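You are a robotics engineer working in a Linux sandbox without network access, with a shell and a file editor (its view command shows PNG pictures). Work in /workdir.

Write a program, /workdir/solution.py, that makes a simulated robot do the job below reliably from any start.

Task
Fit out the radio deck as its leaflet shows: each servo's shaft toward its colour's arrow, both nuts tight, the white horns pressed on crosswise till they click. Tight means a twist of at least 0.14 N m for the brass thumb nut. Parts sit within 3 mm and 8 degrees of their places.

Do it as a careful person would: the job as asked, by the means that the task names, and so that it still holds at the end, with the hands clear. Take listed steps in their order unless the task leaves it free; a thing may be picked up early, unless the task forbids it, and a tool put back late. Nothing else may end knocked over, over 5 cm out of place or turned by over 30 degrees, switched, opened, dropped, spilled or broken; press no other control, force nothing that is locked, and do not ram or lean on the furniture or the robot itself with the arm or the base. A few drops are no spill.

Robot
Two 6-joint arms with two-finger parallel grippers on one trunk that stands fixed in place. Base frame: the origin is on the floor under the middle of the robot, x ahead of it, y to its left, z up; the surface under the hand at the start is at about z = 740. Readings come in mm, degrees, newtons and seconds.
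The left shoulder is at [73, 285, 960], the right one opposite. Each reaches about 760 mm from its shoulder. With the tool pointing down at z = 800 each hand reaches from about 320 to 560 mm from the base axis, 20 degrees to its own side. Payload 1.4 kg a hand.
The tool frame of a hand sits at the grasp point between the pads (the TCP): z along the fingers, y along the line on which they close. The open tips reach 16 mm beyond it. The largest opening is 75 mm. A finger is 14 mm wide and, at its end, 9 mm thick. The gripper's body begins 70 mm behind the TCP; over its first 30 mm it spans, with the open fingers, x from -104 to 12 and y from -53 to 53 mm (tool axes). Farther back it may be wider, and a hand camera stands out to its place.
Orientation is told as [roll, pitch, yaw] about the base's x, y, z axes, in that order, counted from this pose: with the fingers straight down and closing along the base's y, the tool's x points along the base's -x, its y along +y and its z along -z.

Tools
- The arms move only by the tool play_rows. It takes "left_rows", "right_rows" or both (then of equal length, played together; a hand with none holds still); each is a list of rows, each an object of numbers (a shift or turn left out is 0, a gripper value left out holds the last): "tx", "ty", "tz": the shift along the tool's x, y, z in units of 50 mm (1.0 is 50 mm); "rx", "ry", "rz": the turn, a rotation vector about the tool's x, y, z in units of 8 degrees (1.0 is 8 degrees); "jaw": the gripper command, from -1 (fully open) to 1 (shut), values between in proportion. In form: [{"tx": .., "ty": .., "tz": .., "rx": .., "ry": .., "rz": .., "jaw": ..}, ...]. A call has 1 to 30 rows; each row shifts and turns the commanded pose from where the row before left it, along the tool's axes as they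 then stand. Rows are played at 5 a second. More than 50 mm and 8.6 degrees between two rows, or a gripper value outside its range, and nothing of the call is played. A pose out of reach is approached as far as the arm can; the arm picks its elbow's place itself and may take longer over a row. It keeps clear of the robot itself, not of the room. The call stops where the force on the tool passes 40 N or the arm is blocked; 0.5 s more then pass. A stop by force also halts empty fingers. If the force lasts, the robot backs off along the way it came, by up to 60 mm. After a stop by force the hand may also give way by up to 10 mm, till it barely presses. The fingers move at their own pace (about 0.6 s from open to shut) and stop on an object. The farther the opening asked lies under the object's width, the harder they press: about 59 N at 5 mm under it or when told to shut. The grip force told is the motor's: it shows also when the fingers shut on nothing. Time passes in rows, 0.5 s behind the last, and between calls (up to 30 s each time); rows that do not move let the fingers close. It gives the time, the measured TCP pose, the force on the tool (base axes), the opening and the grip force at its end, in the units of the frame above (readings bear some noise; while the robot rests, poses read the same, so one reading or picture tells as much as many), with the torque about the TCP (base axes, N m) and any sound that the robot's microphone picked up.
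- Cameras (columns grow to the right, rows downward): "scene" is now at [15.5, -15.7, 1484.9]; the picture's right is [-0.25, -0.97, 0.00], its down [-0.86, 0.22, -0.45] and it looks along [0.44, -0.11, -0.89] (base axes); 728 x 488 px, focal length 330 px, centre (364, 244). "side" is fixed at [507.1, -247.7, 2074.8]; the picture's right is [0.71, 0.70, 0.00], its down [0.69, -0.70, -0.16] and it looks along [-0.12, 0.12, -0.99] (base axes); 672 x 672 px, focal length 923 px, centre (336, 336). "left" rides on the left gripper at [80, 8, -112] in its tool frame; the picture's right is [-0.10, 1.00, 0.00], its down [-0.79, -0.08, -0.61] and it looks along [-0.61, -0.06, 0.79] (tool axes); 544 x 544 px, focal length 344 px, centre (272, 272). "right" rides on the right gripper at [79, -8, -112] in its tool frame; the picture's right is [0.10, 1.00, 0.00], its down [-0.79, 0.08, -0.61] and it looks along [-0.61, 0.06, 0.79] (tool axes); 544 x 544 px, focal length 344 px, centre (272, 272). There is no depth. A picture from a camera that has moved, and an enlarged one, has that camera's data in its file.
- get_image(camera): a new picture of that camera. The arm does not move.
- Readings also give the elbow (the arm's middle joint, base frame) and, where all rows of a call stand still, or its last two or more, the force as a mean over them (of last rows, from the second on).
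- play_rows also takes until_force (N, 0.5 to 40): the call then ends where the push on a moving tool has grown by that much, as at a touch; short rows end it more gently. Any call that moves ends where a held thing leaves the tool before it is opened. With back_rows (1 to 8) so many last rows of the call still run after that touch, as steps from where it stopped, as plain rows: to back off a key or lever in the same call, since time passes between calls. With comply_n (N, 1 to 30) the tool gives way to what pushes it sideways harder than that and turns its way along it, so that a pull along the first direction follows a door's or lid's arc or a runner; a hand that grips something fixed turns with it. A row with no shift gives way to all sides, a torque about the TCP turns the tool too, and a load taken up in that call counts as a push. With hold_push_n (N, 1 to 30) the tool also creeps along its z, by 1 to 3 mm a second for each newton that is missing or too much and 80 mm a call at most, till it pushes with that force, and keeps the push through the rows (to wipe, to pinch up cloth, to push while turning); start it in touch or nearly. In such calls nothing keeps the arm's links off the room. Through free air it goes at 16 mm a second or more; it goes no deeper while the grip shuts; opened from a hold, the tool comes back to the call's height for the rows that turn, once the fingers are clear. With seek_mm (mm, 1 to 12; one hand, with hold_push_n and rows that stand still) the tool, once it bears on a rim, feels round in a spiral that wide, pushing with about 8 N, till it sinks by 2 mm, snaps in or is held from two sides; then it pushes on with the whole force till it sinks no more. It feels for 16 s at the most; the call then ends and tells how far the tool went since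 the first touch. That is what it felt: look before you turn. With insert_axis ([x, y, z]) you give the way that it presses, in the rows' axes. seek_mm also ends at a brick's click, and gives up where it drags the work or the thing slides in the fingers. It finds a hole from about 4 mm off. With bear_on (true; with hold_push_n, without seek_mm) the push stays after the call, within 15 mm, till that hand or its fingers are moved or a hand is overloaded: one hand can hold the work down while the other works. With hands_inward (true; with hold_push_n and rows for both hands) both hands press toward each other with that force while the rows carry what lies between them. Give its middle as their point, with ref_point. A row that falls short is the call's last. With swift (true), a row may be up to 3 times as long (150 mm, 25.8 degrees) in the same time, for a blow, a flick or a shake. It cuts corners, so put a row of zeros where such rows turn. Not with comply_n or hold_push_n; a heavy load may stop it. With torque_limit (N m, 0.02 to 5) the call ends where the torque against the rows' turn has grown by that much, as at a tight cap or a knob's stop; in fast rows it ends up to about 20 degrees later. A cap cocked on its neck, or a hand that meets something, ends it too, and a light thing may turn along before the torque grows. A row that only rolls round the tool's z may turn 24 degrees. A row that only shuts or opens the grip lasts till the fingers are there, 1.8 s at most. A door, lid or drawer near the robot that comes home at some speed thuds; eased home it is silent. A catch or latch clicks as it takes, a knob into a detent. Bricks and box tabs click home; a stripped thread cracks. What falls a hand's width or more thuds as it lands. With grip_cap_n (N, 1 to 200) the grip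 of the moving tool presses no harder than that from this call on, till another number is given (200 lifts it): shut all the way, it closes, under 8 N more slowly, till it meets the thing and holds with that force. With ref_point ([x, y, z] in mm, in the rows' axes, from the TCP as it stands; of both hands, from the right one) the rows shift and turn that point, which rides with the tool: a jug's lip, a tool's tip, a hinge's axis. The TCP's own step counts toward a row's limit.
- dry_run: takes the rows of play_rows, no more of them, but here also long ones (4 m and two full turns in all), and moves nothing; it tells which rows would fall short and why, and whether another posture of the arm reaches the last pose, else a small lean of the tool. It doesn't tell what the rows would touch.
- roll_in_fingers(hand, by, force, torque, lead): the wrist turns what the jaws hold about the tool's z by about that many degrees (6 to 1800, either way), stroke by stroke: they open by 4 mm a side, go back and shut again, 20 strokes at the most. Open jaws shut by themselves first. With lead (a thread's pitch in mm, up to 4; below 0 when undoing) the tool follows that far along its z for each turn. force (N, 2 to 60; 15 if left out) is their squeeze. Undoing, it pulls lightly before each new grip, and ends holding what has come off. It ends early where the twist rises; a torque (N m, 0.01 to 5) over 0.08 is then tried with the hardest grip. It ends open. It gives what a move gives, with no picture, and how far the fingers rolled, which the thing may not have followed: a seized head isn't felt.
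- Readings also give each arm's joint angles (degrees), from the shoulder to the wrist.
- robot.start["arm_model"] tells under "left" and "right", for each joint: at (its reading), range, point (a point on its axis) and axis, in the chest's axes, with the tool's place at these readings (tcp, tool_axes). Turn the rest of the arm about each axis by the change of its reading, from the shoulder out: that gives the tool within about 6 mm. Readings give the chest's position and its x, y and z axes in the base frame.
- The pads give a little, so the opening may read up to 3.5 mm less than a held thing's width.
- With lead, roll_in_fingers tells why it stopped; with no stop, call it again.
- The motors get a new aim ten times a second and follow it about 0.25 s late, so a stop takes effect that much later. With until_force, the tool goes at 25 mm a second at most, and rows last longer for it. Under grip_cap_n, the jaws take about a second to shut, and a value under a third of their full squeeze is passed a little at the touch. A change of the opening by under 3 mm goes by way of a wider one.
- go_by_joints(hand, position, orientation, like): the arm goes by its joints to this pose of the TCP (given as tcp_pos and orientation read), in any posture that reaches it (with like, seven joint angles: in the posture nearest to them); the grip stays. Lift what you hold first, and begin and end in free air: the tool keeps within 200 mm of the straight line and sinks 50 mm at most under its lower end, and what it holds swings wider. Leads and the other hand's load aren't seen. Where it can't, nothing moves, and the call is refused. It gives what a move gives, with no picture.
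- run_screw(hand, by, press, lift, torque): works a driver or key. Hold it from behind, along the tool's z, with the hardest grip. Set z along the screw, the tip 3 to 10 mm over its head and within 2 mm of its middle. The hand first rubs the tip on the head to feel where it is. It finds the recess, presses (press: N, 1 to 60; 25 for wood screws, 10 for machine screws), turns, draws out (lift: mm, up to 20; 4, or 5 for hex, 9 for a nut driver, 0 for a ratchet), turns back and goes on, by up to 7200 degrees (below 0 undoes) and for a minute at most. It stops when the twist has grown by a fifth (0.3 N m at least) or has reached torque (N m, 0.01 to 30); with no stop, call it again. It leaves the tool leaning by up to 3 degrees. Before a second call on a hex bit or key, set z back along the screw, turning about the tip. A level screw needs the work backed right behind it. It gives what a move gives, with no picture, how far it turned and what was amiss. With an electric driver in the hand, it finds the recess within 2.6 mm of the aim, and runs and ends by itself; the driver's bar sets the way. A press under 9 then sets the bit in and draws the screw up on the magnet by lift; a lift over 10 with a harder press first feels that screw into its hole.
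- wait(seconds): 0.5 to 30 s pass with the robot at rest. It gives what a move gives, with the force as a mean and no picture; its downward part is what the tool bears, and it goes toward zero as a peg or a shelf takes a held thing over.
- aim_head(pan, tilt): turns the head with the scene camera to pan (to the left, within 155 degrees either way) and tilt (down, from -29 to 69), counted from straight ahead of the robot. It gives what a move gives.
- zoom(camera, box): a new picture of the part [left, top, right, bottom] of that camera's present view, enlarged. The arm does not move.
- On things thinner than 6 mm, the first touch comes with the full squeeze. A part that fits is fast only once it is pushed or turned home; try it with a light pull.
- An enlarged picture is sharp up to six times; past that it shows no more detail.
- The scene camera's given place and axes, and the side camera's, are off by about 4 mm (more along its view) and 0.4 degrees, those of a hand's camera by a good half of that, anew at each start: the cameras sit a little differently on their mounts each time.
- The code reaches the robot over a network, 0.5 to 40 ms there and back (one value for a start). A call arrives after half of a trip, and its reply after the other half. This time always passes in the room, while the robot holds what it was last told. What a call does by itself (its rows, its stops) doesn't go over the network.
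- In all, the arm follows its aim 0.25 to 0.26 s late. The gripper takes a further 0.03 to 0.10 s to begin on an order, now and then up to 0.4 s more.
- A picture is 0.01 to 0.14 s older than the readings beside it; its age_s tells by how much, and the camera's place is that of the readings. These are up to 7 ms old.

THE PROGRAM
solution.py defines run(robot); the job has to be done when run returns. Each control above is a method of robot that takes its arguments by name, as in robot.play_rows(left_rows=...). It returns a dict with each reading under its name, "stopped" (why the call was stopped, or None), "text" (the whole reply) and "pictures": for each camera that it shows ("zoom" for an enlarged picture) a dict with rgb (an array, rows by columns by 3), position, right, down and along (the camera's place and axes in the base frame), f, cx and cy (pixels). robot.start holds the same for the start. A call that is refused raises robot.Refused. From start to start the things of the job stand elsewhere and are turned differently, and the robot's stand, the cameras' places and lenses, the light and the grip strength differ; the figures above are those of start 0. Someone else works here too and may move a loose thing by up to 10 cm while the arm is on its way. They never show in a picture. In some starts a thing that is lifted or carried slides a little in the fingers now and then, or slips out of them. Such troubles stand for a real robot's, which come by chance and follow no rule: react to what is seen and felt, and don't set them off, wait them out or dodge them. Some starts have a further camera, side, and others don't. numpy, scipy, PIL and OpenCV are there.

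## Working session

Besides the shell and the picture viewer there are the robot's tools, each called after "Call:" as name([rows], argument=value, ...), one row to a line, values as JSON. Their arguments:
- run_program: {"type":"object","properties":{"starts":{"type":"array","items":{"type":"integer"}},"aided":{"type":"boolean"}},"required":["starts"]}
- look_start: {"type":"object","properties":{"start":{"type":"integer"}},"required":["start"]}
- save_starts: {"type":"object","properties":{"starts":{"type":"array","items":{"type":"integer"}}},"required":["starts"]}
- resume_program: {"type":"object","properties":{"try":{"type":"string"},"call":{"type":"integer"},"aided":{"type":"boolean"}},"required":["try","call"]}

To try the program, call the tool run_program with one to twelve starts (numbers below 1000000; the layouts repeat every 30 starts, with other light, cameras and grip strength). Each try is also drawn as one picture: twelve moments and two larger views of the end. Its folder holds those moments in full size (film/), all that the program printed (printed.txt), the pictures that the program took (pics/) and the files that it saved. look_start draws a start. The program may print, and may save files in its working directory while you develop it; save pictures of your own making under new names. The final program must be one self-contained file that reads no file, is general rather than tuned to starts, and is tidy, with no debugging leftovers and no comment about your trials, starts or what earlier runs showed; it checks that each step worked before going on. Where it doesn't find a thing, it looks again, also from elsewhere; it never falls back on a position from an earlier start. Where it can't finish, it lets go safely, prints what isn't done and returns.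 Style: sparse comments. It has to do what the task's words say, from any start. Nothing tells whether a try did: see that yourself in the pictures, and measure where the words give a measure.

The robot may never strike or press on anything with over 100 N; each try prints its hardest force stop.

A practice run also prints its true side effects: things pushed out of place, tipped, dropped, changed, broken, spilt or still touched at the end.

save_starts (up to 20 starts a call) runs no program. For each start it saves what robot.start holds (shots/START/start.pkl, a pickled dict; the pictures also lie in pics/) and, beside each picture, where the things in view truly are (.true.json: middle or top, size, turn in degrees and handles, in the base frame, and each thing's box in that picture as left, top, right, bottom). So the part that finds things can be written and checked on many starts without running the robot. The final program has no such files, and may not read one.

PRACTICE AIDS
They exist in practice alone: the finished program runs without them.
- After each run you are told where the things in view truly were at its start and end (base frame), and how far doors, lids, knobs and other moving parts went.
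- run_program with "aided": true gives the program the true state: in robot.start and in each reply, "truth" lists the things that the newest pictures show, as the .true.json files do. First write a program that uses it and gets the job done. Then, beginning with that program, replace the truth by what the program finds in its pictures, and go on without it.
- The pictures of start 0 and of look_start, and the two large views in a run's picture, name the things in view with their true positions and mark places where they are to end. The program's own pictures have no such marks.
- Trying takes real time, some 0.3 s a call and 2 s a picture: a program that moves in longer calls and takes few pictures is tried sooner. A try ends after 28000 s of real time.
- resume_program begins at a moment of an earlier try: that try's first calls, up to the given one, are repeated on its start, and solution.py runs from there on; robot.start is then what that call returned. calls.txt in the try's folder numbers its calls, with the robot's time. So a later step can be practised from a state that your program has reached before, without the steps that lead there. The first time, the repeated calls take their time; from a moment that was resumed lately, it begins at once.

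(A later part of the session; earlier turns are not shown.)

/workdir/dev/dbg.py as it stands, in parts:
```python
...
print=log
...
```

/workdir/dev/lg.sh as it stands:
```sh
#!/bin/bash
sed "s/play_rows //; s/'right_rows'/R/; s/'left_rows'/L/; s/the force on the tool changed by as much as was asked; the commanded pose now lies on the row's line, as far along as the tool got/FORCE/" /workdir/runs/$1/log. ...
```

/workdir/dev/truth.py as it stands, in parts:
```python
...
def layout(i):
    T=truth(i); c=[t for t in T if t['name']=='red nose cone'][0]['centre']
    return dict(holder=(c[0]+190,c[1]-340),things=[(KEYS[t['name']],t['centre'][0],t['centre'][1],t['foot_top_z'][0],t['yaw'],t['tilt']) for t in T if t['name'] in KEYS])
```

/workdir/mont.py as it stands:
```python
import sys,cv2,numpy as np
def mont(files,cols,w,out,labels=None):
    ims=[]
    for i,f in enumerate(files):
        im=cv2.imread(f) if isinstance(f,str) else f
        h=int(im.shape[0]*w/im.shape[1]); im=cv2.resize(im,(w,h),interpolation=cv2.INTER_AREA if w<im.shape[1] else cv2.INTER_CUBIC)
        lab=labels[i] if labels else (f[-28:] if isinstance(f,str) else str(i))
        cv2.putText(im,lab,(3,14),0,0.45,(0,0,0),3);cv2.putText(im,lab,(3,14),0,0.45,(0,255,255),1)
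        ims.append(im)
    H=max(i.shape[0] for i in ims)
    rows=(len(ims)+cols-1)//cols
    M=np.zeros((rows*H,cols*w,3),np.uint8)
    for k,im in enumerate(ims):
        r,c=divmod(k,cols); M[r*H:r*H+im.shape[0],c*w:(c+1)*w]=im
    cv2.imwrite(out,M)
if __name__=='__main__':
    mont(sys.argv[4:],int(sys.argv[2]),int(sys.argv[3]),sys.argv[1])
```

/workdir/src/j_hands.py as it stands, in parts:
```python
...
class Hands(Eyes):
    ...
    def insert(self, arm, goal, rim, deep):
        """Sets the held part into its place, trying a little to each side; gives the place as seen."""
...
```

```bash
cd /workdir; cat src/j_hands.py src/k_job.py; cat dev/dbg.py dev/go.py
```

```text
# ---------------------------------------------------------------- taking and bringing

class Hands(Eyes):
    def take(self, part, arm, grasp, opening):
        self.learn(arm)
        rise = part.kind.height + 8
        strain = lambda: self.strain(arm.hand, part.pose @ grasp.entry, opening, self.obstacles(part))
        self.travel(arm, raised(part.pose @ grasp.entry, rise + 12), opening)
        planned = strain()
        near = [other for other in self.parts if other is not part and not other.fitted
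                and norm(other.pose[:2, 3] - part.pose[:2, 3]) < other.kind.radius + 55]
        first = self.see_part(arm, part, 16, near)
        if strain() > planned + 5:
            raise Trouble(f"there is less room at the {part.kind.name} than it seemed")
        arm.move(raised(first @ grasp.entry, rise), mm=6)
        seen = self.see_part(arm, part, 6)
        if norm(seen[:2, 3] - first[:2, 3]) > 3.5:
            raise Trouble(f"the {part.kind.name} has moved")
        part.failed.append(grasp)
        T = seen @ grasp.entry
        arm.nudge(raised(T, 6), 6)
        if arm.lower(T) > 5:
            raise Trouble(f"the fingers do not get down beside the {part.kind.name}")
        print('  at', offset(inv(T) @ arm.pose))
        arm.grip(0, grip_cap_n=200)
        if not -4 < arm.width - grasp.width < 2 + abs(grasp.roll) / 6:
            raise Trouble(f"the fingers did not close on the {part.kind.name}")
        arm.part, arm.held, arm.grasp = part, inv(grasp.tool), grasp
        arm.follow(between(arm.pose, raised(T, 25), 9))
        self.see_held(arm, guesses=[inv(grasp.entry)] if grasp.roll else [])
        print('  held', arm.width, offset(grasp.tool @ arm.held))
        part.failed = []

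    def let_go(self, arm, play=6, rise=40):
        arm.relax()
        arm.grip(arm.width + 1.5 + play)
        arm.part = None
        arm.follow(between(arm.pose, raised(arm.pose, rise), 12))

    def set_down(self, arm, pose, blind=False):
        part = arm.part
        self.travel(arm, raised(pose @ inv(arm.held), 20))
        if not blind:
            self.see_held(arm)
        T = pose @ inv(arm.held)
        arm.nudge(raised(T, 7), 5)
        arm.lower(raised(T, -10))
        now = arm.pose @ arm.held
        part.pose = flat(*now[:2, 3], pose[2, 3], yaw_of(now))
        self.let_go(arm, 10)

    def align(self, arm, goal):
        """Brings the held part to a goal given in the deck's frame; gives the deck's pose as seen from there."""
        for attempt in range(4):
            arm.part.pose = arm.pose @ arm.held
            view = arm.look(around(self.deck @ goal, [(0, 0, -5), (0, 0, 25)], 45))
            self.see_held(arm, view)
            D = self.see_deck(arm, view, 4.0)
            miss = offset(inv(D @ goal) @ arm.part.pose)
            print('  miss', miss)
            if norm(miss[:2]) < 1.6 and norm(miss[3:]) < 1.5 or attempt == 3:
                return D
            T = D @ goal @ inv(arm.held)
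            arm.nudge(T)
            arm.settle(T, 0.8, 2)

    @staticmethod
    def enter(arm, T, rim, deep):
        """Lowers the tool toward T till it is that deep under the rim; gives False if it lands on the rim."""
        for _ in range(30):
            height, aside = arm.pose[2, 3] - T[2, 3], norm(arm.pose[:2, 3] - T[:2, 3])
            print('    enter', offset(inv(T @ arm.held) @ arm.pose @ arm.held), arm.aim[:3, 3] - arm.read[:3, 3])
            if height < rim - deep:
                return True
            if arm.lead > (8.5 if height < rim + 2.5 else 11.5):
                break
            wait = aside > 0.8 and rim + 0.8 < height < rim + 3.5
            arm.creep(T, 0.0 if wait else (1.2 if height < rim + 5 else 2.0) + max(0, 1.5 - arm.lead), 12)
        return False

    def insert(self, arm, goal, rim, deep):
        """Sets the held part into its place, trying a little to each side; gives the place as seen."""
        self.travel(arm, raised(self.deck @ goal @ inv(arm.held), rim + 8))
        for attempt in range(12):
            if attempt % 2 == 0:
                seat = self.align(arm, raised(goal, rim + 4)) @ goal
            radius = 0.7 * np.sqrt(max(0, attempt - 1))
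            T = shifted(seat @ inv(arm.held), (radius * np.cos(2.4 * attempt), radius * np.sin(2.4 * attempt), 0))
            if self.enter(arm, T, rim, deep):
                return seat
            arm.move(raised(T, rim + 7), mm=4)
        raise Trouble(f"the {arm.part.kind.name} does not go in")

    @staticmethod
    def press(arm, seat, most, till=lambda: False):
        """Pushes the held part on down the way it has entered, with a lead of so many mm at most; gives its height."""
        height = lambda: (arm.pose @ arm.held)[2, 3] - seat[2, 3]
        arm.play(between(arm.aim, raised(arm.read, -height() - 1), 3))
        while arm.lead < most and not till() and height() > -3 and arm.play([raised(arm.aim, -2.5)]):
            print('    press', offset(inv(seat) @ arm.pose @ arm.held), arm.lead)
        return height()

    def see_fitted(self, arm, place, view=None, height=0.0):
        """Gives how the part lies from its place, by what one picture shows of both."""
        part, goal = place.part, place.pose
        view = view or arm.look(around(self.deck @ goal, place.kind.corners, 35))
        seat = self.see_deck(arm, view, 4.0) @ goal
        guess = raised(seat, height)
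        sigma = (0.4, 0.4, 3, 1, 1, 1) if place.kind is NUT else (1.5, 1.5, 1.5, 1.5, 1.5, 3)
        pose, found, _ = sight(view, place.kind.shape, guess, sigma, 3.5,
                               self.screens(view, part) + [(DECK[1:2], inv(view.pose) @ seat @ inv(goal))])
        print('  fitted', place.name, found, offset(inv(seat) @ pose))
        return (offset(inv(seat) @ pose) if found > 0.6 else None), seat


# ---------------------------------------------------------------- the job

NUT_OPENING = 36.0


class Job(Hands):
    def __init__(self, robot):
        super().__init__(robot)
        self.places, self.troubled = places(), False

    def goals(self, kind):
        """The poses that the next part of this kind may end in."""
        place = next(place for place in self.places if place.kind is kind and place.part is None)
        return [self.deck @ place.pose @ flat(yaw=yaw) for yaw in range(0, 360, kind.period)]

    def plan_relay(self, part):
        """The cheapest (cost, way to take, pose) to bring a part to where it is handy."""
        cost, *way = self.plan_take(part)
        if cost == np.inf:
            return np.inf, None, None
        more, pose = self.plan_rest(way[0], part, way[1], self.goals(part.kind))
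        return cost + more, way, pose

    def relay(self, part, way, pose):
        print('== relay', part.kind.name, way[0].hand, way[1].width, way[1].lean, way[1].roll, offset(pose))
        self.take(part, *way)
        self.set_down(way[0], pose)

    def make_room(self, part, cost):
        """Moves a neighbour away if that makes the part much easier to take."""
        for other in sorted(self.parts, key=lambda other: norm(other.pose[:3, 3] - part.pose[:3, 3]))[1:4]:
            if other.fitted or norm(other.pose[:3, 3] - part.pose[:3, 3]) > 130:
                continue
            self.parts.remove(other)
            without = self.plan_take(part)[0]
            self.parts.append(other)
            if other in self.riders(part) or without < cost - 8:
                more, way, pose = self.plan_relay(other)
                if more < np.inf:
                    self.relay(other, way, pose)
                    return True
        return False

    def fetch(self, kind):
        """Gets such a part into a hand, held so that it can go to its place; gives the arm and the goal."""
        for _ in range(8):
            self.survey()
            loose = [part for part in self.parts if part.kind is kind and not part.fitted]
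            if not loose:
                raise Trouble(f"no {kind.name} was found")
            (cost, *way), part = min(((self.plan_direct(part, self.goals(kind)), part) for part in loose),
                                     key=lambda plan: plan[0][0])
            print('== plan', kind.name, cost, way and (way[0].hand, way[1].width, way[1].lean, way[2]))
            if self.riders(part) and self.make_room(part, 0):
                continue
            if cost > 5:
                (more, first, pose), other = min(((self.plan_relay(part), part) for part in loose), key=lambda plan: plan[0][0])
                print('== by relay', more)
                if min(cost, more) > 12 and self.make_room(other, self.plan_take(other)[0]):
                    continue
                if more + 2 < cost:
                    self.relay(other, first, pose)
                    continue
            if cost == np.inf:
                raise Trouble(f"the {kind.name} cannot be reached")
            self.take(part, *way[:3])
            return way[0], inv(self.deck) @ way[3]
        raise Trouble(f"the {kind.name} could not be brought to hand")

    def fit(self, place):
        arm, goal = self.fetch(place.kind)
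        seat = self.insert(arm, goal, place.rim, place.deep)
        part, arm.heard = arm.part, []
        if place.kind is NUT:
            self.start_nut(arm, seat)
        elif place.kind is HORN:
            self.press(arm, seat, 16, lambda: arm.heard)
        elif self.press(arm, seat, 10, lambda: (arm.pose @ arm.held)[2, 3] < seat[2, 3] + 0.7) > 3:
            raise Trouble(f"the {place.name} sticks")
        place.part, part.fitted, part.pose = part, True, self.deck @ goal
        self.let_go(arm, 13 if place.kind is NUT else 6, 25)
        if place.kind is not NUT:
            self.check(arm, place)
            place.done = place.kind is not HORN or bool(arm.heard)

    def check(self, arm, place):
        miss, _ = self.see_fitted(arm, place)
        if miss is None or norm(miss[:3]) > 2.7 or norm(miss[3:]) > 6:
            self.unfit(place)
            raise Trouble(f"the {place.name} does not sit in its place")

    def unfit(self, place):
        self.forget(place.part)
        place.part, place.done = None, False

    def start_nut(self, arm, seat):
        """Presses the nut on its stud and turns it as far as the hold allows."""
        obstacles = self.obstacles(arm.part)
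        path = [raised(seat, 3.5) @ flat(yaw=-yaw) @ inv(arm.held) for yaw in np.arange(0, 230, 7.5)]
        path = list(itertools.takewhile(lambda T: self.strain(arm.hand, T, NUT_OPENING, obstacles) < 3, path))
        arm.play([arm.command(T) for T in path], torque_limit=0.2)

    def plan_strokes(self, nut):
        """The arm and the hand's poses about the nut that give the longest stroke."""
        obstacles, best = self.obstacles(nut), (0, None, None)
        for arm, lean in itertools.product(self.arms, (0, 10, 20, -10, 30, 40)):
            handicap = 1 + abs(lean) / 30 + (arm.hand == "left") / 2
            if 32 / handicap > best[0]:
                ring = [flat(yaw=-yaw) @ Grasp(0, 21.4, 3, 10, lean=lean).tool for yaw in np.arange(0, 360, 7.5)]
                free = [self.strain(arm.hand, flat(*nut.pose[:3, 3]) @ T, NUT_OPENING, obstacles) < 1.5 for T in ring]
                for _, run in itertools.groupby(zip(free * 2, ring * 2), key=lambda pair: pair[0]):
                    stroke = [T for ok, T in run if ok]
                    if len(stroke) > 2 and len(stroke) / handicap > best[0]:
                        best = len(stroke) / handicap, arm, stroke
        if best[1] is None:
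            raise Trouble("no hand can turn the nut")
        return best[1:]

    def screw(self, place, tight):
        """Runs a nut down stroke by stroke: till it is tight, or else till it nearly touches the strap."""
        if place.part is None:
            self.fit(place)
        arm, stroke = self.plan_strokes(place.part)
        print('== strokes', arm.hand, len(stroke), tilt_of(stroke[0]))
        self.learn(arm)
        nut, height, resists = flat(*place.part.pose[:3, 3]), place.height, place.done
        self.travel(arm, raised(nut @ stroke[0], 20), NUT_OPENING)
        for count in range(8 + 500 // len(stroke)):
            miss, seat = self.see_fitted(arm, place, height=height)
            if miss is None or norm(miss[:2]) > 2.5:
                self.unfit(place)
                raise Trouble(f"the {place.name} is not on its stud")
            place.height = height = miss[2]
            if not tight and height < 1.1:
                break
            nut = flat(*apply(seat, miss[:3]))
            if count == 0:
                arm.nudge(nut @ stroke[0], 5)
            arm.settle(nut @ stroke[0], 1.0, 3)
            arm.grip(0, grip_cap_n=200 if resists else 40)
            if abs(arm.width - 20.5) > 2.5:
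                raise Trouble(f"the fingers did not close on the {place.name}")
            if resists:
                slowly = [P for A, B in zip(stroke[:8], stroke[1:]) for P in between(nut @ A, nut @ B, 9, 1.6)][:30]
                arm.play([arm.command(T) for T in slowly], torque_limit=0.25)
                place.done, resists = "torque" in str(arm.stopped) and height < 2, False
            else:
                resists = not arm.play([arm.command(nut @ T) for T in stroke], torque_limit=0.12)
            print('  stroke', resists, place.done, arm.twist, arm.heard, arm.stopped)
            arm.play([arm.read])
            arm.grip(NUT_OPENING)
            if place.done:
                break
            at = int(np.argmin([norm(offset(inv(nut @ T) @ arm.pose)[3:]) for T in stroke]))
            arm.follow([nut @ T for T in stroke[at::-1]])
        else:
            raise Trouble(f"the {place.name} does not come tight")
        arm.follow(between(arm.pose, raised(arm.pose, 30), 12))

    def recover(self):
        """Brings the hands up, and whatever they hold back to the table."""
        for arm in self.arms:
            if arm.parked:
                continue
            if arm.part is None:
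                arm.grip(min(75, arm.width + 8))
            arm.move(above(arm.pose, CRUISE), mm=15)
            part = arm.part
            if part is not None and arm.width > 4:
                pose = self.plan_rest(arm, part, arm.grasp, self.goals(part.kind))[1]
                self.set_down(arm, pose if pose is not None else self.plan_rest(arm, part, arm.grasp, [])[1], blind=True)
            elif part is not None:
                part.pose, arm.part = arm.pose @ arm.held, None
                self.forget(part)
        self.troubled = False

    def persist(self, action, *arguments):
        for tries_left in range(5, -1, -1):
            try:
                if self.troubled:
                    self.recover()
                return action(*arguments)
            except Trouble as trouble:
                print('TROUBLE', trouble)
                self.troubled = True
                if not tries_left:
                    raise

    def work(self):
        self.persist(self.locate_deck)
        self.persist(self.learn, self.arms[0])
        self.persist(self.locate_holder)
        for place in self.places[:6]:
            self.persist(self.fit, place)
        first, second = self.places[6:8]
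        # One nut alone would lever the strap up, so the first waits just above it.
        for place, tight in ((first, False), (second, True), (first, True), (second, True)):
            self.persist(self.screw, place, tight)
        for place in self.places[8:]:
            self.persist(self.fit, place)

    def withdraw(self):
        for arm in self.arms:
            self.persist(self.park, arm)


def run(robot):
    job = Job(robot)
    for stage in (job.work, job.withdraw):
        try:
            stage()
        except Trouble as trouble:
            print("Stopped:", trouble)
    undone = [place.name for place in job.places if not place.done]
    print("Not done: " + ", ".join(undone) if undone else "The radio deck is fitted out.")

# ======== debugging wrappers
import os,pickle,sys,time,traceback,builtins
np.set_printoptions(precision=1,suppress=True,linewidth=200)
os.makedirs('dbg',exist_ok=True); LOG=open('log.txt','w',buffering=1); CALLS=[0]
def log(*a): builtins.print(CALLS[0],*a,file=LOG)
def say(*a): builtins.print(*a); log(*a)
print=log
LOOKS=open('looks.pkl','wb'); DUMP=open('sights.pkl','wb')
SHAPES={'deck':DECK,'holder':HOLDER,'palm':PALM,'f-1':FINGERS[-1],'f1':FINGERS[1],**{k.name:k.shape for k in KINDS}}
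def shape_name(s): return next((n for n,x in SHAPES.items() if x[0] is s[0]),'?')
def dbg_draw(view,shape,T,found,screens=()):
    if not hasattr(view,'im'): view.im=view.rgb[:,:,::-1].copy(); view.k=0
    P,n,t=outline(view,shape,T,view.screens+list(screens),spacing=5)
    for u,v in view.pixels(apply(T,P)): cv2.circle(view.im,(int(round(u)),int(round(v))),0,(255,0,255),-1)
    view.k+=1; cv2.putText(view.im,'%.2f'%found,(500,14*view.k),0,0.45,(0,0,255),1)
    cv2.imwrite('dbg/%03d.jpg'%getattr(view,'call',0),view.im,[1,92])
_sight=sight
def sight(view,shape,guess,sigma,reach,screens=(),*a,**k):
    T,found,H=_sight(view,shape,guess,sigma,reach,screens,*a,**k)
    pickle.dump((getattr(view,'call',0),view.pose,view.f,view.centre,[(shape_name(a),b) for a,b in view.screens],shape_name(shape),guess,sigma,reach,[(shape_name(a),b) for a,b in screens],a,k,T,found),DUMP); DUMP.flush()
    dbg_draw(view,shape,inv(view.pose)@T,found,screens); log('  sight',shape_name(shape),'%.2f'%found,offset(inv(guess)@T))
    return T,found,H
_look=Arm.look
def look(self,*a,**k):
    v=_look(self,*a,**k); v.call=CALLS[0]; pickle.dump((v.call,self.hand,self.q,self.mount,self.errors),LOOKS); LOOKS.flush(); cv2.imwrite('dbg/%03d.jpg'%v.call,v.rgb[:,:,::-1],[1,92]); cv2.imwrite('dbg/r%03d.png'%v.call,v.rgb[:,:,::-1]); return v
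Arm.look=look
SKIP=('time_s','left_','right_','chest','head pan','right joints','left joints')
class Spy:
    def __init__(s,robot): s.r=robot; s.start=robot.start; s.Refused=robot.Refused
    def __getattr__(s,name):
        def call(**k):
            CALLS[0]+=1; r=getattr(s.r,name)(**k)
            if name not in('zoom','get_image'):
                h='left' if 'left_rows' in k or k.get('hand')=='left' else 'right'
                extra=[l for l in r['text'].split('\n') if not l.startswith(SKIP)]
                opts={a:(len(b) if a.endswith('rows') and isinstance(b,list) else b) for a,b in k.items()}
                if extra or len(opts)>1 or VERBOSE: log('   ',name,opts,r.get(h+'_tcp_pos'),r.get(h+'_orientation'),'F',r.get(h+'_ft_force'),'T',r.get(h+'_wrist_torque'),'w',r.get(h+'_grip_width'),r.get(h+'_gripper_force'),*extra)
            return r
        return call
VERBOSE=False
def _known(B):
    k={'robot':B.robot}; k.update({'kind%d'%i:x for i,x in enumerate(KINDS)})
    k.update({'cls'+n:c for n,c in globals().items() if isinstance(c,type) and c.__module__==Arm.__module__}); return k
def save(B,extra=None):
    ids={id(v):k for k,v in _known(B).items()}
    class P(pickle.Pickler):
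        def persistent_id(s,o): return ids.get(id(o))
    P(open('state_%d.pkl'%CALLS[0],'wb')).dump((B,CALLS[0],extra)); log('=== saved')
def restore(robot,path):
    class F: pass
    f=F(); f.robot=Spy(robot); k=_known(f)
    class U(pickle.Unpickler):
        def persistent_load(s,i): return k[i]
    B,CALLS[0],extra=U(open(path,'rb')).load(); return B
_run=run
def run(robot):
    t=time.time()
    try: _run(Spy(robot))
    except Exception: say(traceback.format_exc()[-700:])
    L=open('log.txt').read().split('\n')
    builtins.print('t',int(time.time()-t),'|'.join(l for l in L if 'TROUBLE' in l or 'Stopped' in l or 'done' in l or 'fitted out' in l)[-330:].replace('TROUBLE the ',''))
```

```bash
cd /workdir; for s in 0 10 18 14 5; do echo "#### $s"; dev/lg.sh 022_start$s 260 | grep -E "heard|== plan horn|press|fitted horn" | awk '/plan horn/{f=1} f' | cut -c1-230; done
```

```text
#### 0
578 == plan horn 0.3649194363211718 ('right', 36, 0, 50)
602     press [-0.1 -0.6  1.4 -0.1 -0.4 -0. ] 4.962236502135511
603     {R: 1} [285.7, -27.5, 818.5] [1.6, -0.3, -1.5] F [-0.7, -0.6, 3.5] T [-0.07, 0.06, 0.01] w 34.5 59.1 heard: snap
603     press [-0.5 -0.5  0.4 -0.1 -0.3 -0. ] 6.462236502135511
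607   fitted horn on the green servo 0.9932885906040269 [0.4 0.3 0.5 0.4 0.5 0.3]
607 == plan horn 1.024898582371173 ('right', 36, 10, 50)
615 == plan horn 2.9116735315821165 ('right', 36, 15, 50)
638     {R: 2} [305.8, -71.1, 817.9] [4.6, -15.5, -4.8] F [-0.2, -0.7, 2.6] T [0.01, 0.07, -0.02] w 34.5 59.1 heard: snap
642   fitted horn on the yellow servo 0.9705882352941176 [-0.1 -0.2  0.6  0.9  0.1 -1.8]
642 == plan horn 3.855953533033044 ('right', 36, 15, 50)
666     {R: 1} [285.4, -112.3, 817.4] [2.6, -16.5, -2.1] F [0.2, -1.7, 4.0] T [0.02, 0.13, -0.01] w 34.4 58.7 heard: snap
666     press [ 0.2  1.2  0.1 -0.1 -0.  -0. ] 3.6375098920290156
670   fitted horn on the red servo 0.9635036496350365 [ 0.5 -0.7  0.9  0.5  0.4 -0.5]
#### 10
495 == plan horn 0.35252479149282656 ('right', 36, 0, 50)
520     press [ 0.8 -1.   1.3 -0.3 -0.2  0. ] 4.788041651509843
521     {R: 1} [329.0, -83.6, 817.2] [3.7, -3.7, -10.8] F [0.7, 0.7, 3.1] T [-0.05, 0.09, 0.05] w 34.7 54.2 heard: snap
521     press [ 1.1 -0.4  0.1 -0.3 -0.2  0.1] 6.088041651509911
525   fitted horn on the green servo 1.0 [-0.5  0.3  0.6 -0.8 -0.2 -0.9]
525 == plan horn 1.3758353274711301 ('right', 36, 10, 50)
557     press [-0.9  0.1  0.6  0.1  0.1  0.1] 3.9837320888350405
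558     {R: 1} [312.8, -36.9, 820.6] [3.5, -13.0, -11.3] F [-0.7, -1.0, 3.3] T [0.04, 0.04, 0.0] w 34.2 54.1 heard: snap
558     press [-0.4  0.8 -0.2  0.1  0.1  0. ] 5.683732088835086
562   fitted horn on the yellow servo 1.0 [-0.2  0.2  0.8 -1.4 -0.2 -0.1]
562 == plan horn 0.42334520044291274 ('right', 36, 0, 50)
590     press [-0.8  0.2  1.2  0.2  0.4 -0.1] 4.765678213370165
591     {R: 1} [339.1, 0.8, 818.6] [3.6, -2.4, -10.5] F [-0.3, -0.3, 1.3] T [-0.03, 0.05, -0.02] w 34.5 54.0 heard: snap
591     press [-0.6  0.1  0.5  0.1  0.4 -0.1] 6.465678213370211
595   fitted horn on the red servo 0.9726027397260274 [-0.6 -0.2  0.8 -0.7  0.3  0.6]
#### 18
541 == plan horn 0.10518336565267328 ('right', 36, 0, 50)
566     press [ 0.5  0.2  1.4 -0.2 -0.  -0.1] 4.867226095179944
567     {R: 1} [366.6, -234.7, 814.7] [1.0, -2.2, -2.3] F [0.6, -1.1, 2.2] T [0.05, 0.11, 0.01] w 34.3 54.7 heard: snap
567     press [-0.4  0.3  0.2 -0.2 -0.  -0.2] 6.167226095180013
571   fitted horn on the green servo 0.9657534246575342 [-0.3 -0.2  0.6 -0.7 -0.3  0.8]
571 == plan horn 1.1191347665650877 ('right', 36, 10, 50)
594     {R: 1} [347.8, -191.5, 816.6] [0.8, -11.3, -2.2] F [0.5, -0.6, 1.8] T [-0.05, 0.03, -0.01] w 34.2 54.9 heard: snap
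594     press [-0.9 -0.6  1.1  0.3  0.1  0.2] 4.5426437058112015
598   fitted horn on the yellow servo 0.9857142857142858 [-0.4  0.6  0.7 -1.3 -0.4  0.5]
598 == plan horn 0.3897252695340939 ('right', 36, 5, 50)
620     press [ 0.4  0.5  1.5 -0.  -0.1 -0.2] 4.967784898948821
621     {R: 1} [369.9, -150.1, 815.9] [1.0, -5.9, -2.8] F [-0.6, 0.5, 2.9] T [-0.07, 0.07, 0.0] w 34.4 54.9 heard: snap
621     press [ 0.   0.2  0.5 -0.  -0.1 -0.2] 6.467784898948821
625   fitted horn on the red servo 0.9657534246575342 [-0.6  0.3  0.5 -0.8  0.6  0.9]
#### 14
546 == plan horn 0.2805365339921335 ('right', 36, 0, 50)
575     press [-0.5  0.2  1.   0.4  0.2  0.1] 4.497782309820991
576     press [-0.3  0.5  0.7  0.4  0.3  0.1] 6.6977823098210365
577     press [-0.8 -0.  -0.1  0.4  0.3  0.1] 8.397782309821082
578     {R: 1} [332.7, -17.5, 816.7] [1.8, -2.3, 4.6] F [1.3, -0.3, 3.9] T [-0.07, 0.12, 0.04] w 34.6 52.9 heard: snap
578     press [-0.8 -0.4 -0.6  0.3  0.3  0.2] 10.397782309821082
582   fitted horn on the green servo 1.0 [ 0.3 -0.1  0.2  0.7 -0.6  0.4]
582 == plan horn 0.22805556385829787 ('right', 36, 0, 50)
607     {R: 2} [358.3, -57.0, 816.6] [1.6, -2.5, 4.6] F [0.8, -0.2, 2.6] T [-0.05, 0.1, -0.02] w 34.4 52.6 heard: snap
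611   fitted horn on the yellow servo 0.9932432432432432 [-0.4  0.1  0.4  0.5 -0.3  0.5]
611 == plan horn 4.44835236432505 ('left', 36, 10, 50)
629     {L: 1} [349.1, -102.5, 821.1] [1.7, -10.5, 7.0] F [2.7, -2.1, 1.6] T [-0.02, 0.06, -0.06] w 34.5 52.9 heard: snap
631     press [ 0.7 -0.4  0.3  0.1 -0.1  0.2] 3.801169504406971
632     press [ 1.  -0.9 -0.1  0.1 -0.1  0.3] 5.901169504406994
633     press [ 0.8 -1.   0.4  0.   0.1  0.3] 8.901169504406994
634     press [ 1.1 -1.4 -0.4  0.   0.1  0.3] 10.601169504406926
635     press [ 0.4  0.5 -0.4 -0.1  0.2 -0. ] 13.101169504406926
636     press [ 0.8 -0.7 -0.6 -0.1  0.2  0.1] 15.401169504406994
637     press [ 0.8 -0.7 -0.7  0.   0.2  0.1] 17.80116950440697
641   fitted horn on the red servo 0.993006993006993 [-0.2  0.3  1.1  1.1 -0.7 -1.5]
#### 5
667 == plan horn 4.7996721902330295 ('right', 12.2, 0, 26.2)
755     {R: 2} [419.2, -187.3, 819.2] [-0.1, -0.6, 81.7] F [-1.0, -0.6, -0.2] T [-0.01, 0.0, 0.01] w 10.8 58.7 heard: snap
759   fitted horn on the green servo 0.9808917197452229 [ 0.6  0.6  2.8 -0.1 -1.5 -0.1]
832 == plan horn 10.737123175984529 ('right', 12.2, 35, 26.2)
929 == plan horn 0.1825290481606259 ('right', 36, 0, 50)
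1223 == plan horn 0.1825290481606259 ('right', 36, 0, 50)
1298 == plan horn 0.4816680891758149 ('right', 36, -5, 50)
1328   fitted horn on the green servo 1.0 [-0.2  0.3  1.2 -0.2  0.3 -0.1]
1331 == plan horn 1.1878466304609003 ('right', 36, 10, 50)
1357     {R: 2} [403.5, -141.0, 816.0] [-0.7, -11.8, -10.1] F [0.8, 0.0, 1.8] T [0.02, 0.06, -0.03] w 34.4 59.6 heard: snap
1361   fitted horn on the yellow servo 0.9642857142857143 [-0.5 -0.1  0.9 -1.  -0.1 -1. ]
1361 == plan horn 10.81462850520548 ('right', 12.2, 35, 26.2)
1403     {R: 1} [427.5, -110.9, 817.9] [1.1, -34.4, 83.3] F [-0.6, -1.6, -0.7] T [0.03, -0.01, 0.03] w 10.9 59.4 heard: snap
1405     press [-1.1  0.4  2.1  0.   0.3 -0.1] 5.599469677732941
1406     press [-1.4  0.2  1.9  0.1  0.2 -0.2] 7.899469677732895
1407     press [-1.   0.6  1.8  0.  -0.  -0.2] 10.199469677732964
1408     press [-0.7  0.8  1.6  0.  -0.1 -0.2] 12.499469677732918
1409     press [-0.6  0.9  1.4  0.1 -0.1 -0.4] 14.799469677732986
1410     press [-0.7  0.7  1.3  0.2 -0.3 -0.3] 17.199469677732964
1414   fitted horn on the red servo 0.8608695652173913 [ 0.4 -0.   1.9 -0.1 -0.4 -0.3]
```

```bash
cd /workdir; dev/lg.sh 022_start5 200 | grep -vE "sight|enter|press|grip_cap_n.: 40|stroke " | awk '$1>=660' | cut -c1-200 | head -120; cat runs/022_start5/printed.txt
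```

```text
663     {R: 1, 'grip_cap_n': 200} [353.9, -237.5, 832.6] [1.6, 1.5, 125.3] F [0.7, -0.2, -0.5] T [-0.01, -0.01, 0.08] w 20.3 59.0
664     {R: 30, 'torque_limit': 0.25} [353.9, -236.5, 832.5] [1.6, 1.6, 125.7] F [1.4, 1.4, 0.5] T [0.12, -0.33, 0.1] w 20.3 58.9 stopped in row 3 (right hand): the torque grew by the amount asked; th
667 == plan horn 4.7996721902330295 ('right', 12.2, 0, 26.2)
675   at [-1.2 -1.2 -0.1  0.3  0.  -0.2]
676     {R: 1, 'grip_cap_n': 200} [539.3, -155.7, 760.7] [1.2, 1.4, 119.5] F [-1.6, -0.3, 0.0] T [0.0, -0.03, -0.02] w 10.8 58.8
678   held 10.8 [ 1.4  0.   1.7 -0.2 -1.7 -0.5]
680   miss [ 1.   3.3  9.8  0.7 -0.1  0.1]
684   miss [ 0.7 -0.7 -1.4 -0.3 -0.1  0.1]
707   miss [-0.3 -1.5 -0.7 -0.4 -0.6  0.1]
732   miss [-0.9 -0.6  0.3 -0.5 -0.3 -0.1]
755     {R: 2} [419.2, -187.3, 819.2] [-0.1, -0.6, 81.7] F [-1.0, -0.6, -0.2] T [-0.01, 0.0, 0.01] w 10.8 58.7 heard: snap
759   fitted horn on the green servo 0.9808917197452229 [ 0.6  0.6  2.8 -0.1 -1.5 -0.1]
759 TROUBLE the horn on the green servo does not sit in its place
832 == plan horn 10.737123175984529 ('right', 12.2, 35, 26.2)
832 == by relay 8.351485873197078
832 == relay horn left 12.2 -10 0 [416.8  15.5 740.    0.    0.   30. ]
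842   at [ 0.1  0.7  1.3 -0.1  0.1 -0.1]
843     {L: 1, 'grip_cap_n': 200} [525.7, 38.1, 756.9] [0.1, 8.2, -142.3] F [1.3, -0.6, 0.2] T [0.0, 0.0, -0.06] w 11.2 58.9
845   held 11.2 [-0.8 -0.1  2.5  0.  -2.1 -0.3]
929 == plan horn 0.1825290481606259 ('right', 36, 0, 50)
937   at [-1.  -0.3  1.1  0.1 -0.1 -0.2]
938     {R: 1, 'grip_cap_n': 200} [416.9, 8.7, 761.1] [0.5, 1.7, 118.4] F [-1.2, -1.1, 0.2] T [0.0, -0.01, 0.01] w 34.4 59.6
940   held 34.4 [-0.1 -0.1  1.1 -1.1 -0.7  1.5]
942   miss [-1.5  0.8  6.6  0.3  0.   0.6]
945   miss [ 0.4  0.4  0.6 -0.3  0.1 -0.1]
971   miss [ 0.4 -0.2  0.6 -0.5  0.  -0.1]
1005   miss [-0.1 -0.9 -0.4 -0.6 -0.2 -0.1]
1051   miss [-0.2  0.9  1.4 -0.2  0.2  0.2]
1080   miss [ 0.8 -0.6  1.1 -0.5  0.1  0. ]
1104   miss [ 0.1 -2.2  0.7 -0.3 -0.2 -0. ]
1108   miss [-1.2  1.   1.8  0.1  0.   0. ]
1139 TROUBLE the horn does not go in
1223 == plan horn 0.1825290481606259 ('right', 36, 0, 50)
1225 TROUBLE there is less room at the horn than it seemed
1298 == plan horn 0.4816680891758149 ('right', 36, -5, 50)
1305   at [-0.   0.4  1.3 -0.2 -0.1  0.1]
1306     {R: 1, 'grip_cap_n': 200} [548.9, -169.9, 759.8] [1.0, 6.5, 116.3] F [-0.8, 0.1, 0.3] T [0.01, 0.0, -0.02] w 34.7 58.9
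1308   held 34.7 [-0.1 -0.2  1.3 -2.   0.2 -0.7]
1311   miss [-0.2 -1.2  3.  23.8  0.2  2.4]
1315   miss [-24.   71.  -38.8  15.7   5.7  -0.1]
1319   miss [-12.6  42.8 -19.4   9.8   3.4   0.1]
1323   miss [-11.   35.9 -20.3   8.    3.1   0.3]
1328   fitted horn on the green servo 1.0 [-0.2  0.3  1.2 -0.2  0.3 -0.1]
1331 == plan horn 1.1878466304609003 ('right', 36, 10, 50)
1339   at [ 0.6 -0.8  1.1  0.1  0.2  0.1]
1340     {R: 1, 'grip_cap_n': 200} [450.8, -181.1, 801.1] [-1.7, -9.6, -9.3] F [0.7, -0.2, 2.1] T [0.0, 0.0, 0.0] w 34.4 59.4
1342   held 34.4 [ 0.  -0.2  1.6  1.6  0.6  1.1]
1344   miss [ 1.1 -1.5  8.  -0.  -0.3  0.2]
1348   miss [-0.9 -0.  -0.9 -0.4 -0.  -0.2]
1357     {R: 2} [403.5, -141.0, 816.0] [-0.7, -11.8, -10.1] F [0.8, 0.0, 1.8] T [0.02, 0.06, -0.03] w 34.4 59.6 heard: snap
1361   fitted horn on the yellow servo 0.9642857142857143 [-0.5 -0.1  0.9 -1.  -0.1 -1. ]
1361 == plan horn 10.81462850520548 ('right', 12.2, 35, 26.2)
1361 == by relay 9.527777777777777
1368   at [-0.5 -0.9  0.2  0.2 -0.   0.2]
1369     {R: 1, 'grip_cap_n': 200} [633.1, -309.4, 760.7] [-0.4, -35.3, -36.5] F [-0.4, -0.8, 0.5] T [0.01, 0.04, 0.01] w 10.8 58.8
1371   held 10.8 [-0.8 -0.1  0.2  0.   0.3  0.2]
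1374   miss [-4.1 -2.3  6.4  0.1  1.3 -3.4]
1379   miss [ 1.2  0.3 -1.2 -0.2 -0.1  0.1]
1403     {R: 1} [427.5, -110.9, 817.9] [1.1, -34.4, 83.3] F [-0.6, -1.6, -0.7] T [0.03, -0.01, 0.03] w 10.9 59.4 heard: snap
1414   fitted horn on the red servo 0.8608695652173913 [ 0.4 -0.   1.9 -0.1 -0.4 -0.3]
1415 Not done: horn on the green servo, horn on the red servo
t 2045  it seemed|419 fingers do not get down beside the nut|439 deck is not where it was|759 horn on the green servo does not sit in its place|1139 horn does not go in|1225 TROUBLE there is less room at the horn than it seemed|1415 Not done: horn on the green servo, horn on the red servo
```

```bash
cd /workdir; cat runs/022_start1/printed.txt; dev/lg.sh 022_start1 260 | grep -vE "sight|enter|press|grip_cap_n.: 40|stroke " | cut -c1-260 | tail -50
```

```text
t 537 no battery was found|283 TROUBLE no battery was found|321 TROUBLE no battery was found|359 TROUBLE no battery was found|397 TROUBLE no battery was found|397 Stopped: no battery was found|400 Not done: battery, strap, nut by the receiver, nut by the battery, horn on the green servo, horn on the yellow servo, horn on the red servo
50   miss [0.7 0.4 0.  0.4 0.2 0.1]
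63   fitted green servo 0.9731800766283525 [-0.4  0.5  0.8 -0.7 -0.2 -0.3]
63 == plan yellow servo 0.9157042353397234 ('right', 20, 10, 34)
70   at [ 0.9 -0.1  0.5  0.4  0.4 -0.1]
71     {R: 1, 'grip_cap_n': 200} [478.1, -63.7, 784.7] [-4.1, -7.3, -8.5] F [0.0, -0.4, 0.5] T [-0.03, -0.01, -0.02] w 18.7 53.3
73   held 18.7 [ 0.4 -0.9  1.7 -0.2 -0.6  0. ]
76   miss [-1.8 -2.6  4.  -1.6  0.7 -0.2]
80   miss [ 0.8  0.4 -1.1 -0.   0.   0.2]
96   fitted yellow servo 0.9821428571428571 [ 0.3 -1.3  0.2 -1.1 -0.5 -0.2]
96 == plan red servo 0.2534291126128117 ('right', 20, 0, 34)
103   at [ 0.2 -0.6  0.1  0.1 -0.   0. ]
104     {R: 1, 'grip_cap_n': 200} [454.8, -207.5, 782.6] [4.4, -0.1, 125.3] F [0.3, -0.5, 0.9] T [0.03, 0.01, -0.01] w 18.5 52.6
106   held 18.5 [-0.   0.8  0.3  0.1  0.1 -0.1]
108   miss [-0.2  0.2  7.3  1.   0.2 -0.1]
125   fitted red servo 0.953125 [-0.2  0.   0.8 -1.  -0.5 -0.1]
125 == plan receiver 3.446947724544099 ('right', 48, 10, 62)
127 TROUBLE there is less room at the receiver than it seemed
129 == plan receiver 11.721813224141638 ('right', 24, 40, 38)
129 == by relay 5.5
129 == relay receiver right 24 30 0 [395.7  24.7 740.    0.    0.    0. ]
137   at [ 0.3 -0.8  0.7  0.  -0.   0.2]
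138     {R: 1, 'grip_cap_n': 200} [541.9, -348.2, 763.5] [-6.2, -28.5, -51.6] F [-0.7, 0.3, 1.1] T [0.01, 0.02, 0.0] w 22.6 52.8
140   held 22.6 [ 0.6 -0.3 -0.1 -0.7  0.5  0.1]
151 == plan receiver 0.570532706274234 ('right', 48, 0, 62)
153 TROUBLE there is less room at the receiver than it seemed
155 == plan receiver 0.7471404879851105 ('right', 48, 5, 62)
157 TROUBLE there is less room at the receiver than it seemed
159 == plan receiver 1.2707436076961285 ('right', 48, 10, 62)
161 TROUBLE the receiver is not where it was
166 == plan receiver 0.7471404879851105 ('right', 48, 5, 62)
175   at [ 0.8  0.8  0.1  0.  -0.1 -0.1]
176     {R: 1, 'grip_cap_n': 200} [389.9, 11.6, 771.1] [2.1, -1.4, 94.7] F [-1.1, -1.8, -0.1] T [0.0, -0.02, 0.02] w 46.5 52.9
178   held 46.5 [-0.1  1.   0.6  1.   0.5 -0.2]
180   miss [-4.3  3.6  8.3  0.9  0.3  0.8]
184   miss [ 0.7 -0.5 -0.6  0.   0.  -0.1]
197   fitted receiver 0.9871794871794872 [0.2 0.8 0.2 0.8 0.3 0. ]
197 == plan battery 0.8104325095086957 ('right', 48, 0, 62)
204   at [ 0.6  0.5  0.2 -0.  -0.1  0. ]
205     {R: 1, 'grip_cap_n': 200} [270.9, -370.6, 768.1] [0.7, 4.7, 9.1] F [-0.3, 0.7, 1.4] T [0.02, -0.01, 0.0] w 47.1 52.7
207   held 47.1 [ 0.1 -1.   0.5 -0.5 -0.3  0.1]
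208     {R: 10} [305.4, -240.9, 857.6] [-1.4, 4.5, 7.0] F [0.2, -0.5, -1.0] T [0.0, -0.04, 0.06] w 0.1 40.6 stopped in row 10 (right hand): the held thing left the tool; the commanded pose is now the measured one
208 TROUBLE the right arm was stopped on its way
209     {R: 3} [304.2, -241.5, 891.0] [-1.4, 4.8, 7.0] F [0.5, -0.1, -0.1] T [0.0, 0.0, -0.01] w 0.1 40.9 heard: thud
245 TROUBLE no battery was found
283 TROUBLE no battery was found
321 TROUBLE no battery was found
359 TROUBLE no battery was found
397 TROUBLE no battery was found
397 Stopped: no battery was found
400 Not done: battery, strap, nut by the receiver, nut by the battery, horn on the green servo, horn on the yellow servo, horn on the red servo
```

```bash
cd /workdir; cat runs/022_start3/printed.txt; dev/lg.sh 022_start3 700 | grep -vE "sight|enter|press|grip_cap_n.: 40|stroke " | cut -c1-700 | tail -14
```

```text
t 320 E the right arm was stopped on its way|184 right arm was stopped on its way|190 right arm was stopped on its way|190 Stopped: the right arm was stopped on its way|193 Not done: battery, strap, nut by the receiver, nut by the battery, horn on the green servo, horn on the yellow servo, horn on the red servo
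184 TROUBLE the right arm was stopped on its way
185     {R: 1} [188.1, -376.1, 832.6] [-8.9, 11.1, -27.4] F [-0.1, 0.4, -0.3] T [0.02, -0.01, 0.01] w 74.6 0.0 stops so far: 1
186     {R: 4} [188.1, -376.1, 832.6] [-8.9, 11.1, -27.4] F [0.5, 0.2, -0.3] T [-0.01, 0.03, -0.01] w 74.6 0.1 right hand out of reach, approached as far as the arm can: row 1 (row 1: the arm would meet the robot's body; short by 15.0 mm and 0.0 degrees) stops so far: 1
187     {R: 5} [259.2, -384.2, 930.8] [-0.8, 10.7, -20.9] F [2.9, 0.0, 0.9] T [-0.07, 0.05, -0.04] w 74.6 0.1 stops so far: 1
189 == plan battery 9.551797781579912 ('right', 48, -10, 62)
189 == by relay 4.887899576131482
189 == relay battery right 48 -10 -8 [403.9 -30.6 740.    0.    0.   30. ]
190     {R: 7} [189.1, -374.7, 869.3] [-8.5, 10.9, -26.7] F [-0.2, 1.2, 0.1] T [0.03, 0.03, -0.01] w 61.6 0.1 right hand out of reach, approached as far as the arm can: row 6 (row 6: the arm would meet the robot's body; short by 27.0 mm and 0.0 degrees) stops so far: 1
190 TROUBLE the right arm was stopped on its way
190 Stopped: the right arm was stopped on its way
191     {R: 1} [188.8, -374.9, 869.3] [-8.5, 11.0, -26.9] F [1.1, 0.4, 0.4] T [0.05, -0.01, 0.0] w 69.4 0.0 stops so far: 1
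192     {R: 2} [187.2, -374.7, 890.6] [-8.6, 11.5, -27.1] F [0.0, 0.5, -1.3] T [0.02, -0.06, -0.02] w 69.4 0.0 stops so far: 1
193     {R: 15} [243.4, -287.2, 1261.0] [-3.5, -64.9, 7.3] F [0.0, -2.3, -4.0] T [-0.01, -0.06, 0.07] w 69.4 0.1 stops so far: 1
193 Not done: battery, strap, nut by the receiver, nut by the battery, horn on the green servo, horn on the yellow servo, horn on the red servo
```

```bash
cd /workdir; ls runs/022_start1 runs/022_start1/film; python - <<'E'
import sys; sys.path.insert(0,'dev')
from truth import layout
import numpy as np
np.set_printoptions(precision=1,suppress=True)
print(layout(1))
E
python mont.py /tmp/m.png 3 1500 runs/022_start1/film/0[4-9]*
```

```text
runs/022_start1:
calls.txt
dbg
film
film.png
log.txt
looks.pkl
pics
printed.txt
sights.pkl
solution.py

runs/022_start1/film:
00_0s.png
01_29s.png
02_55s.png
03_75s.png
04_99s.png
05_127s.png
06_162s.png
07_209s.png
08_261s.png
09_307s.png
10_381s.png
11_461s.png
{'holder': (540.0, -100.0), 'things': [('deck', 319.0, -169.0, 740.0, -86.0, 0), ('red', 451.0, -207.0, 740.0, 32.0, 0), ('yellow', 476.0, -61.0, 740.0, 78.0, 0), ('green', 429.0, 91.0, 740.0, -8.0, 0), ('battery', 273.0, -376.0, 740.0, -85.0, 0), ('receiver', 547.0, -354.0, 740.0, -57.0, 0), ('strap', 493.0, -274.0, 740.0, -88.0, 0), ('horn', 471.0, 9.0, 740.0, 126.0, 0), ('horn', 429.0, -145.0, 740.0, 59.0, 0), ('horn', 319.0, -339.0, 740.0, -70.0, 0), ('nut', 219.0, -335.0, 740.0, -37.0, 0), ('nut', 449.0, -374.0, 740.0, 65.0, 0)]}
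```

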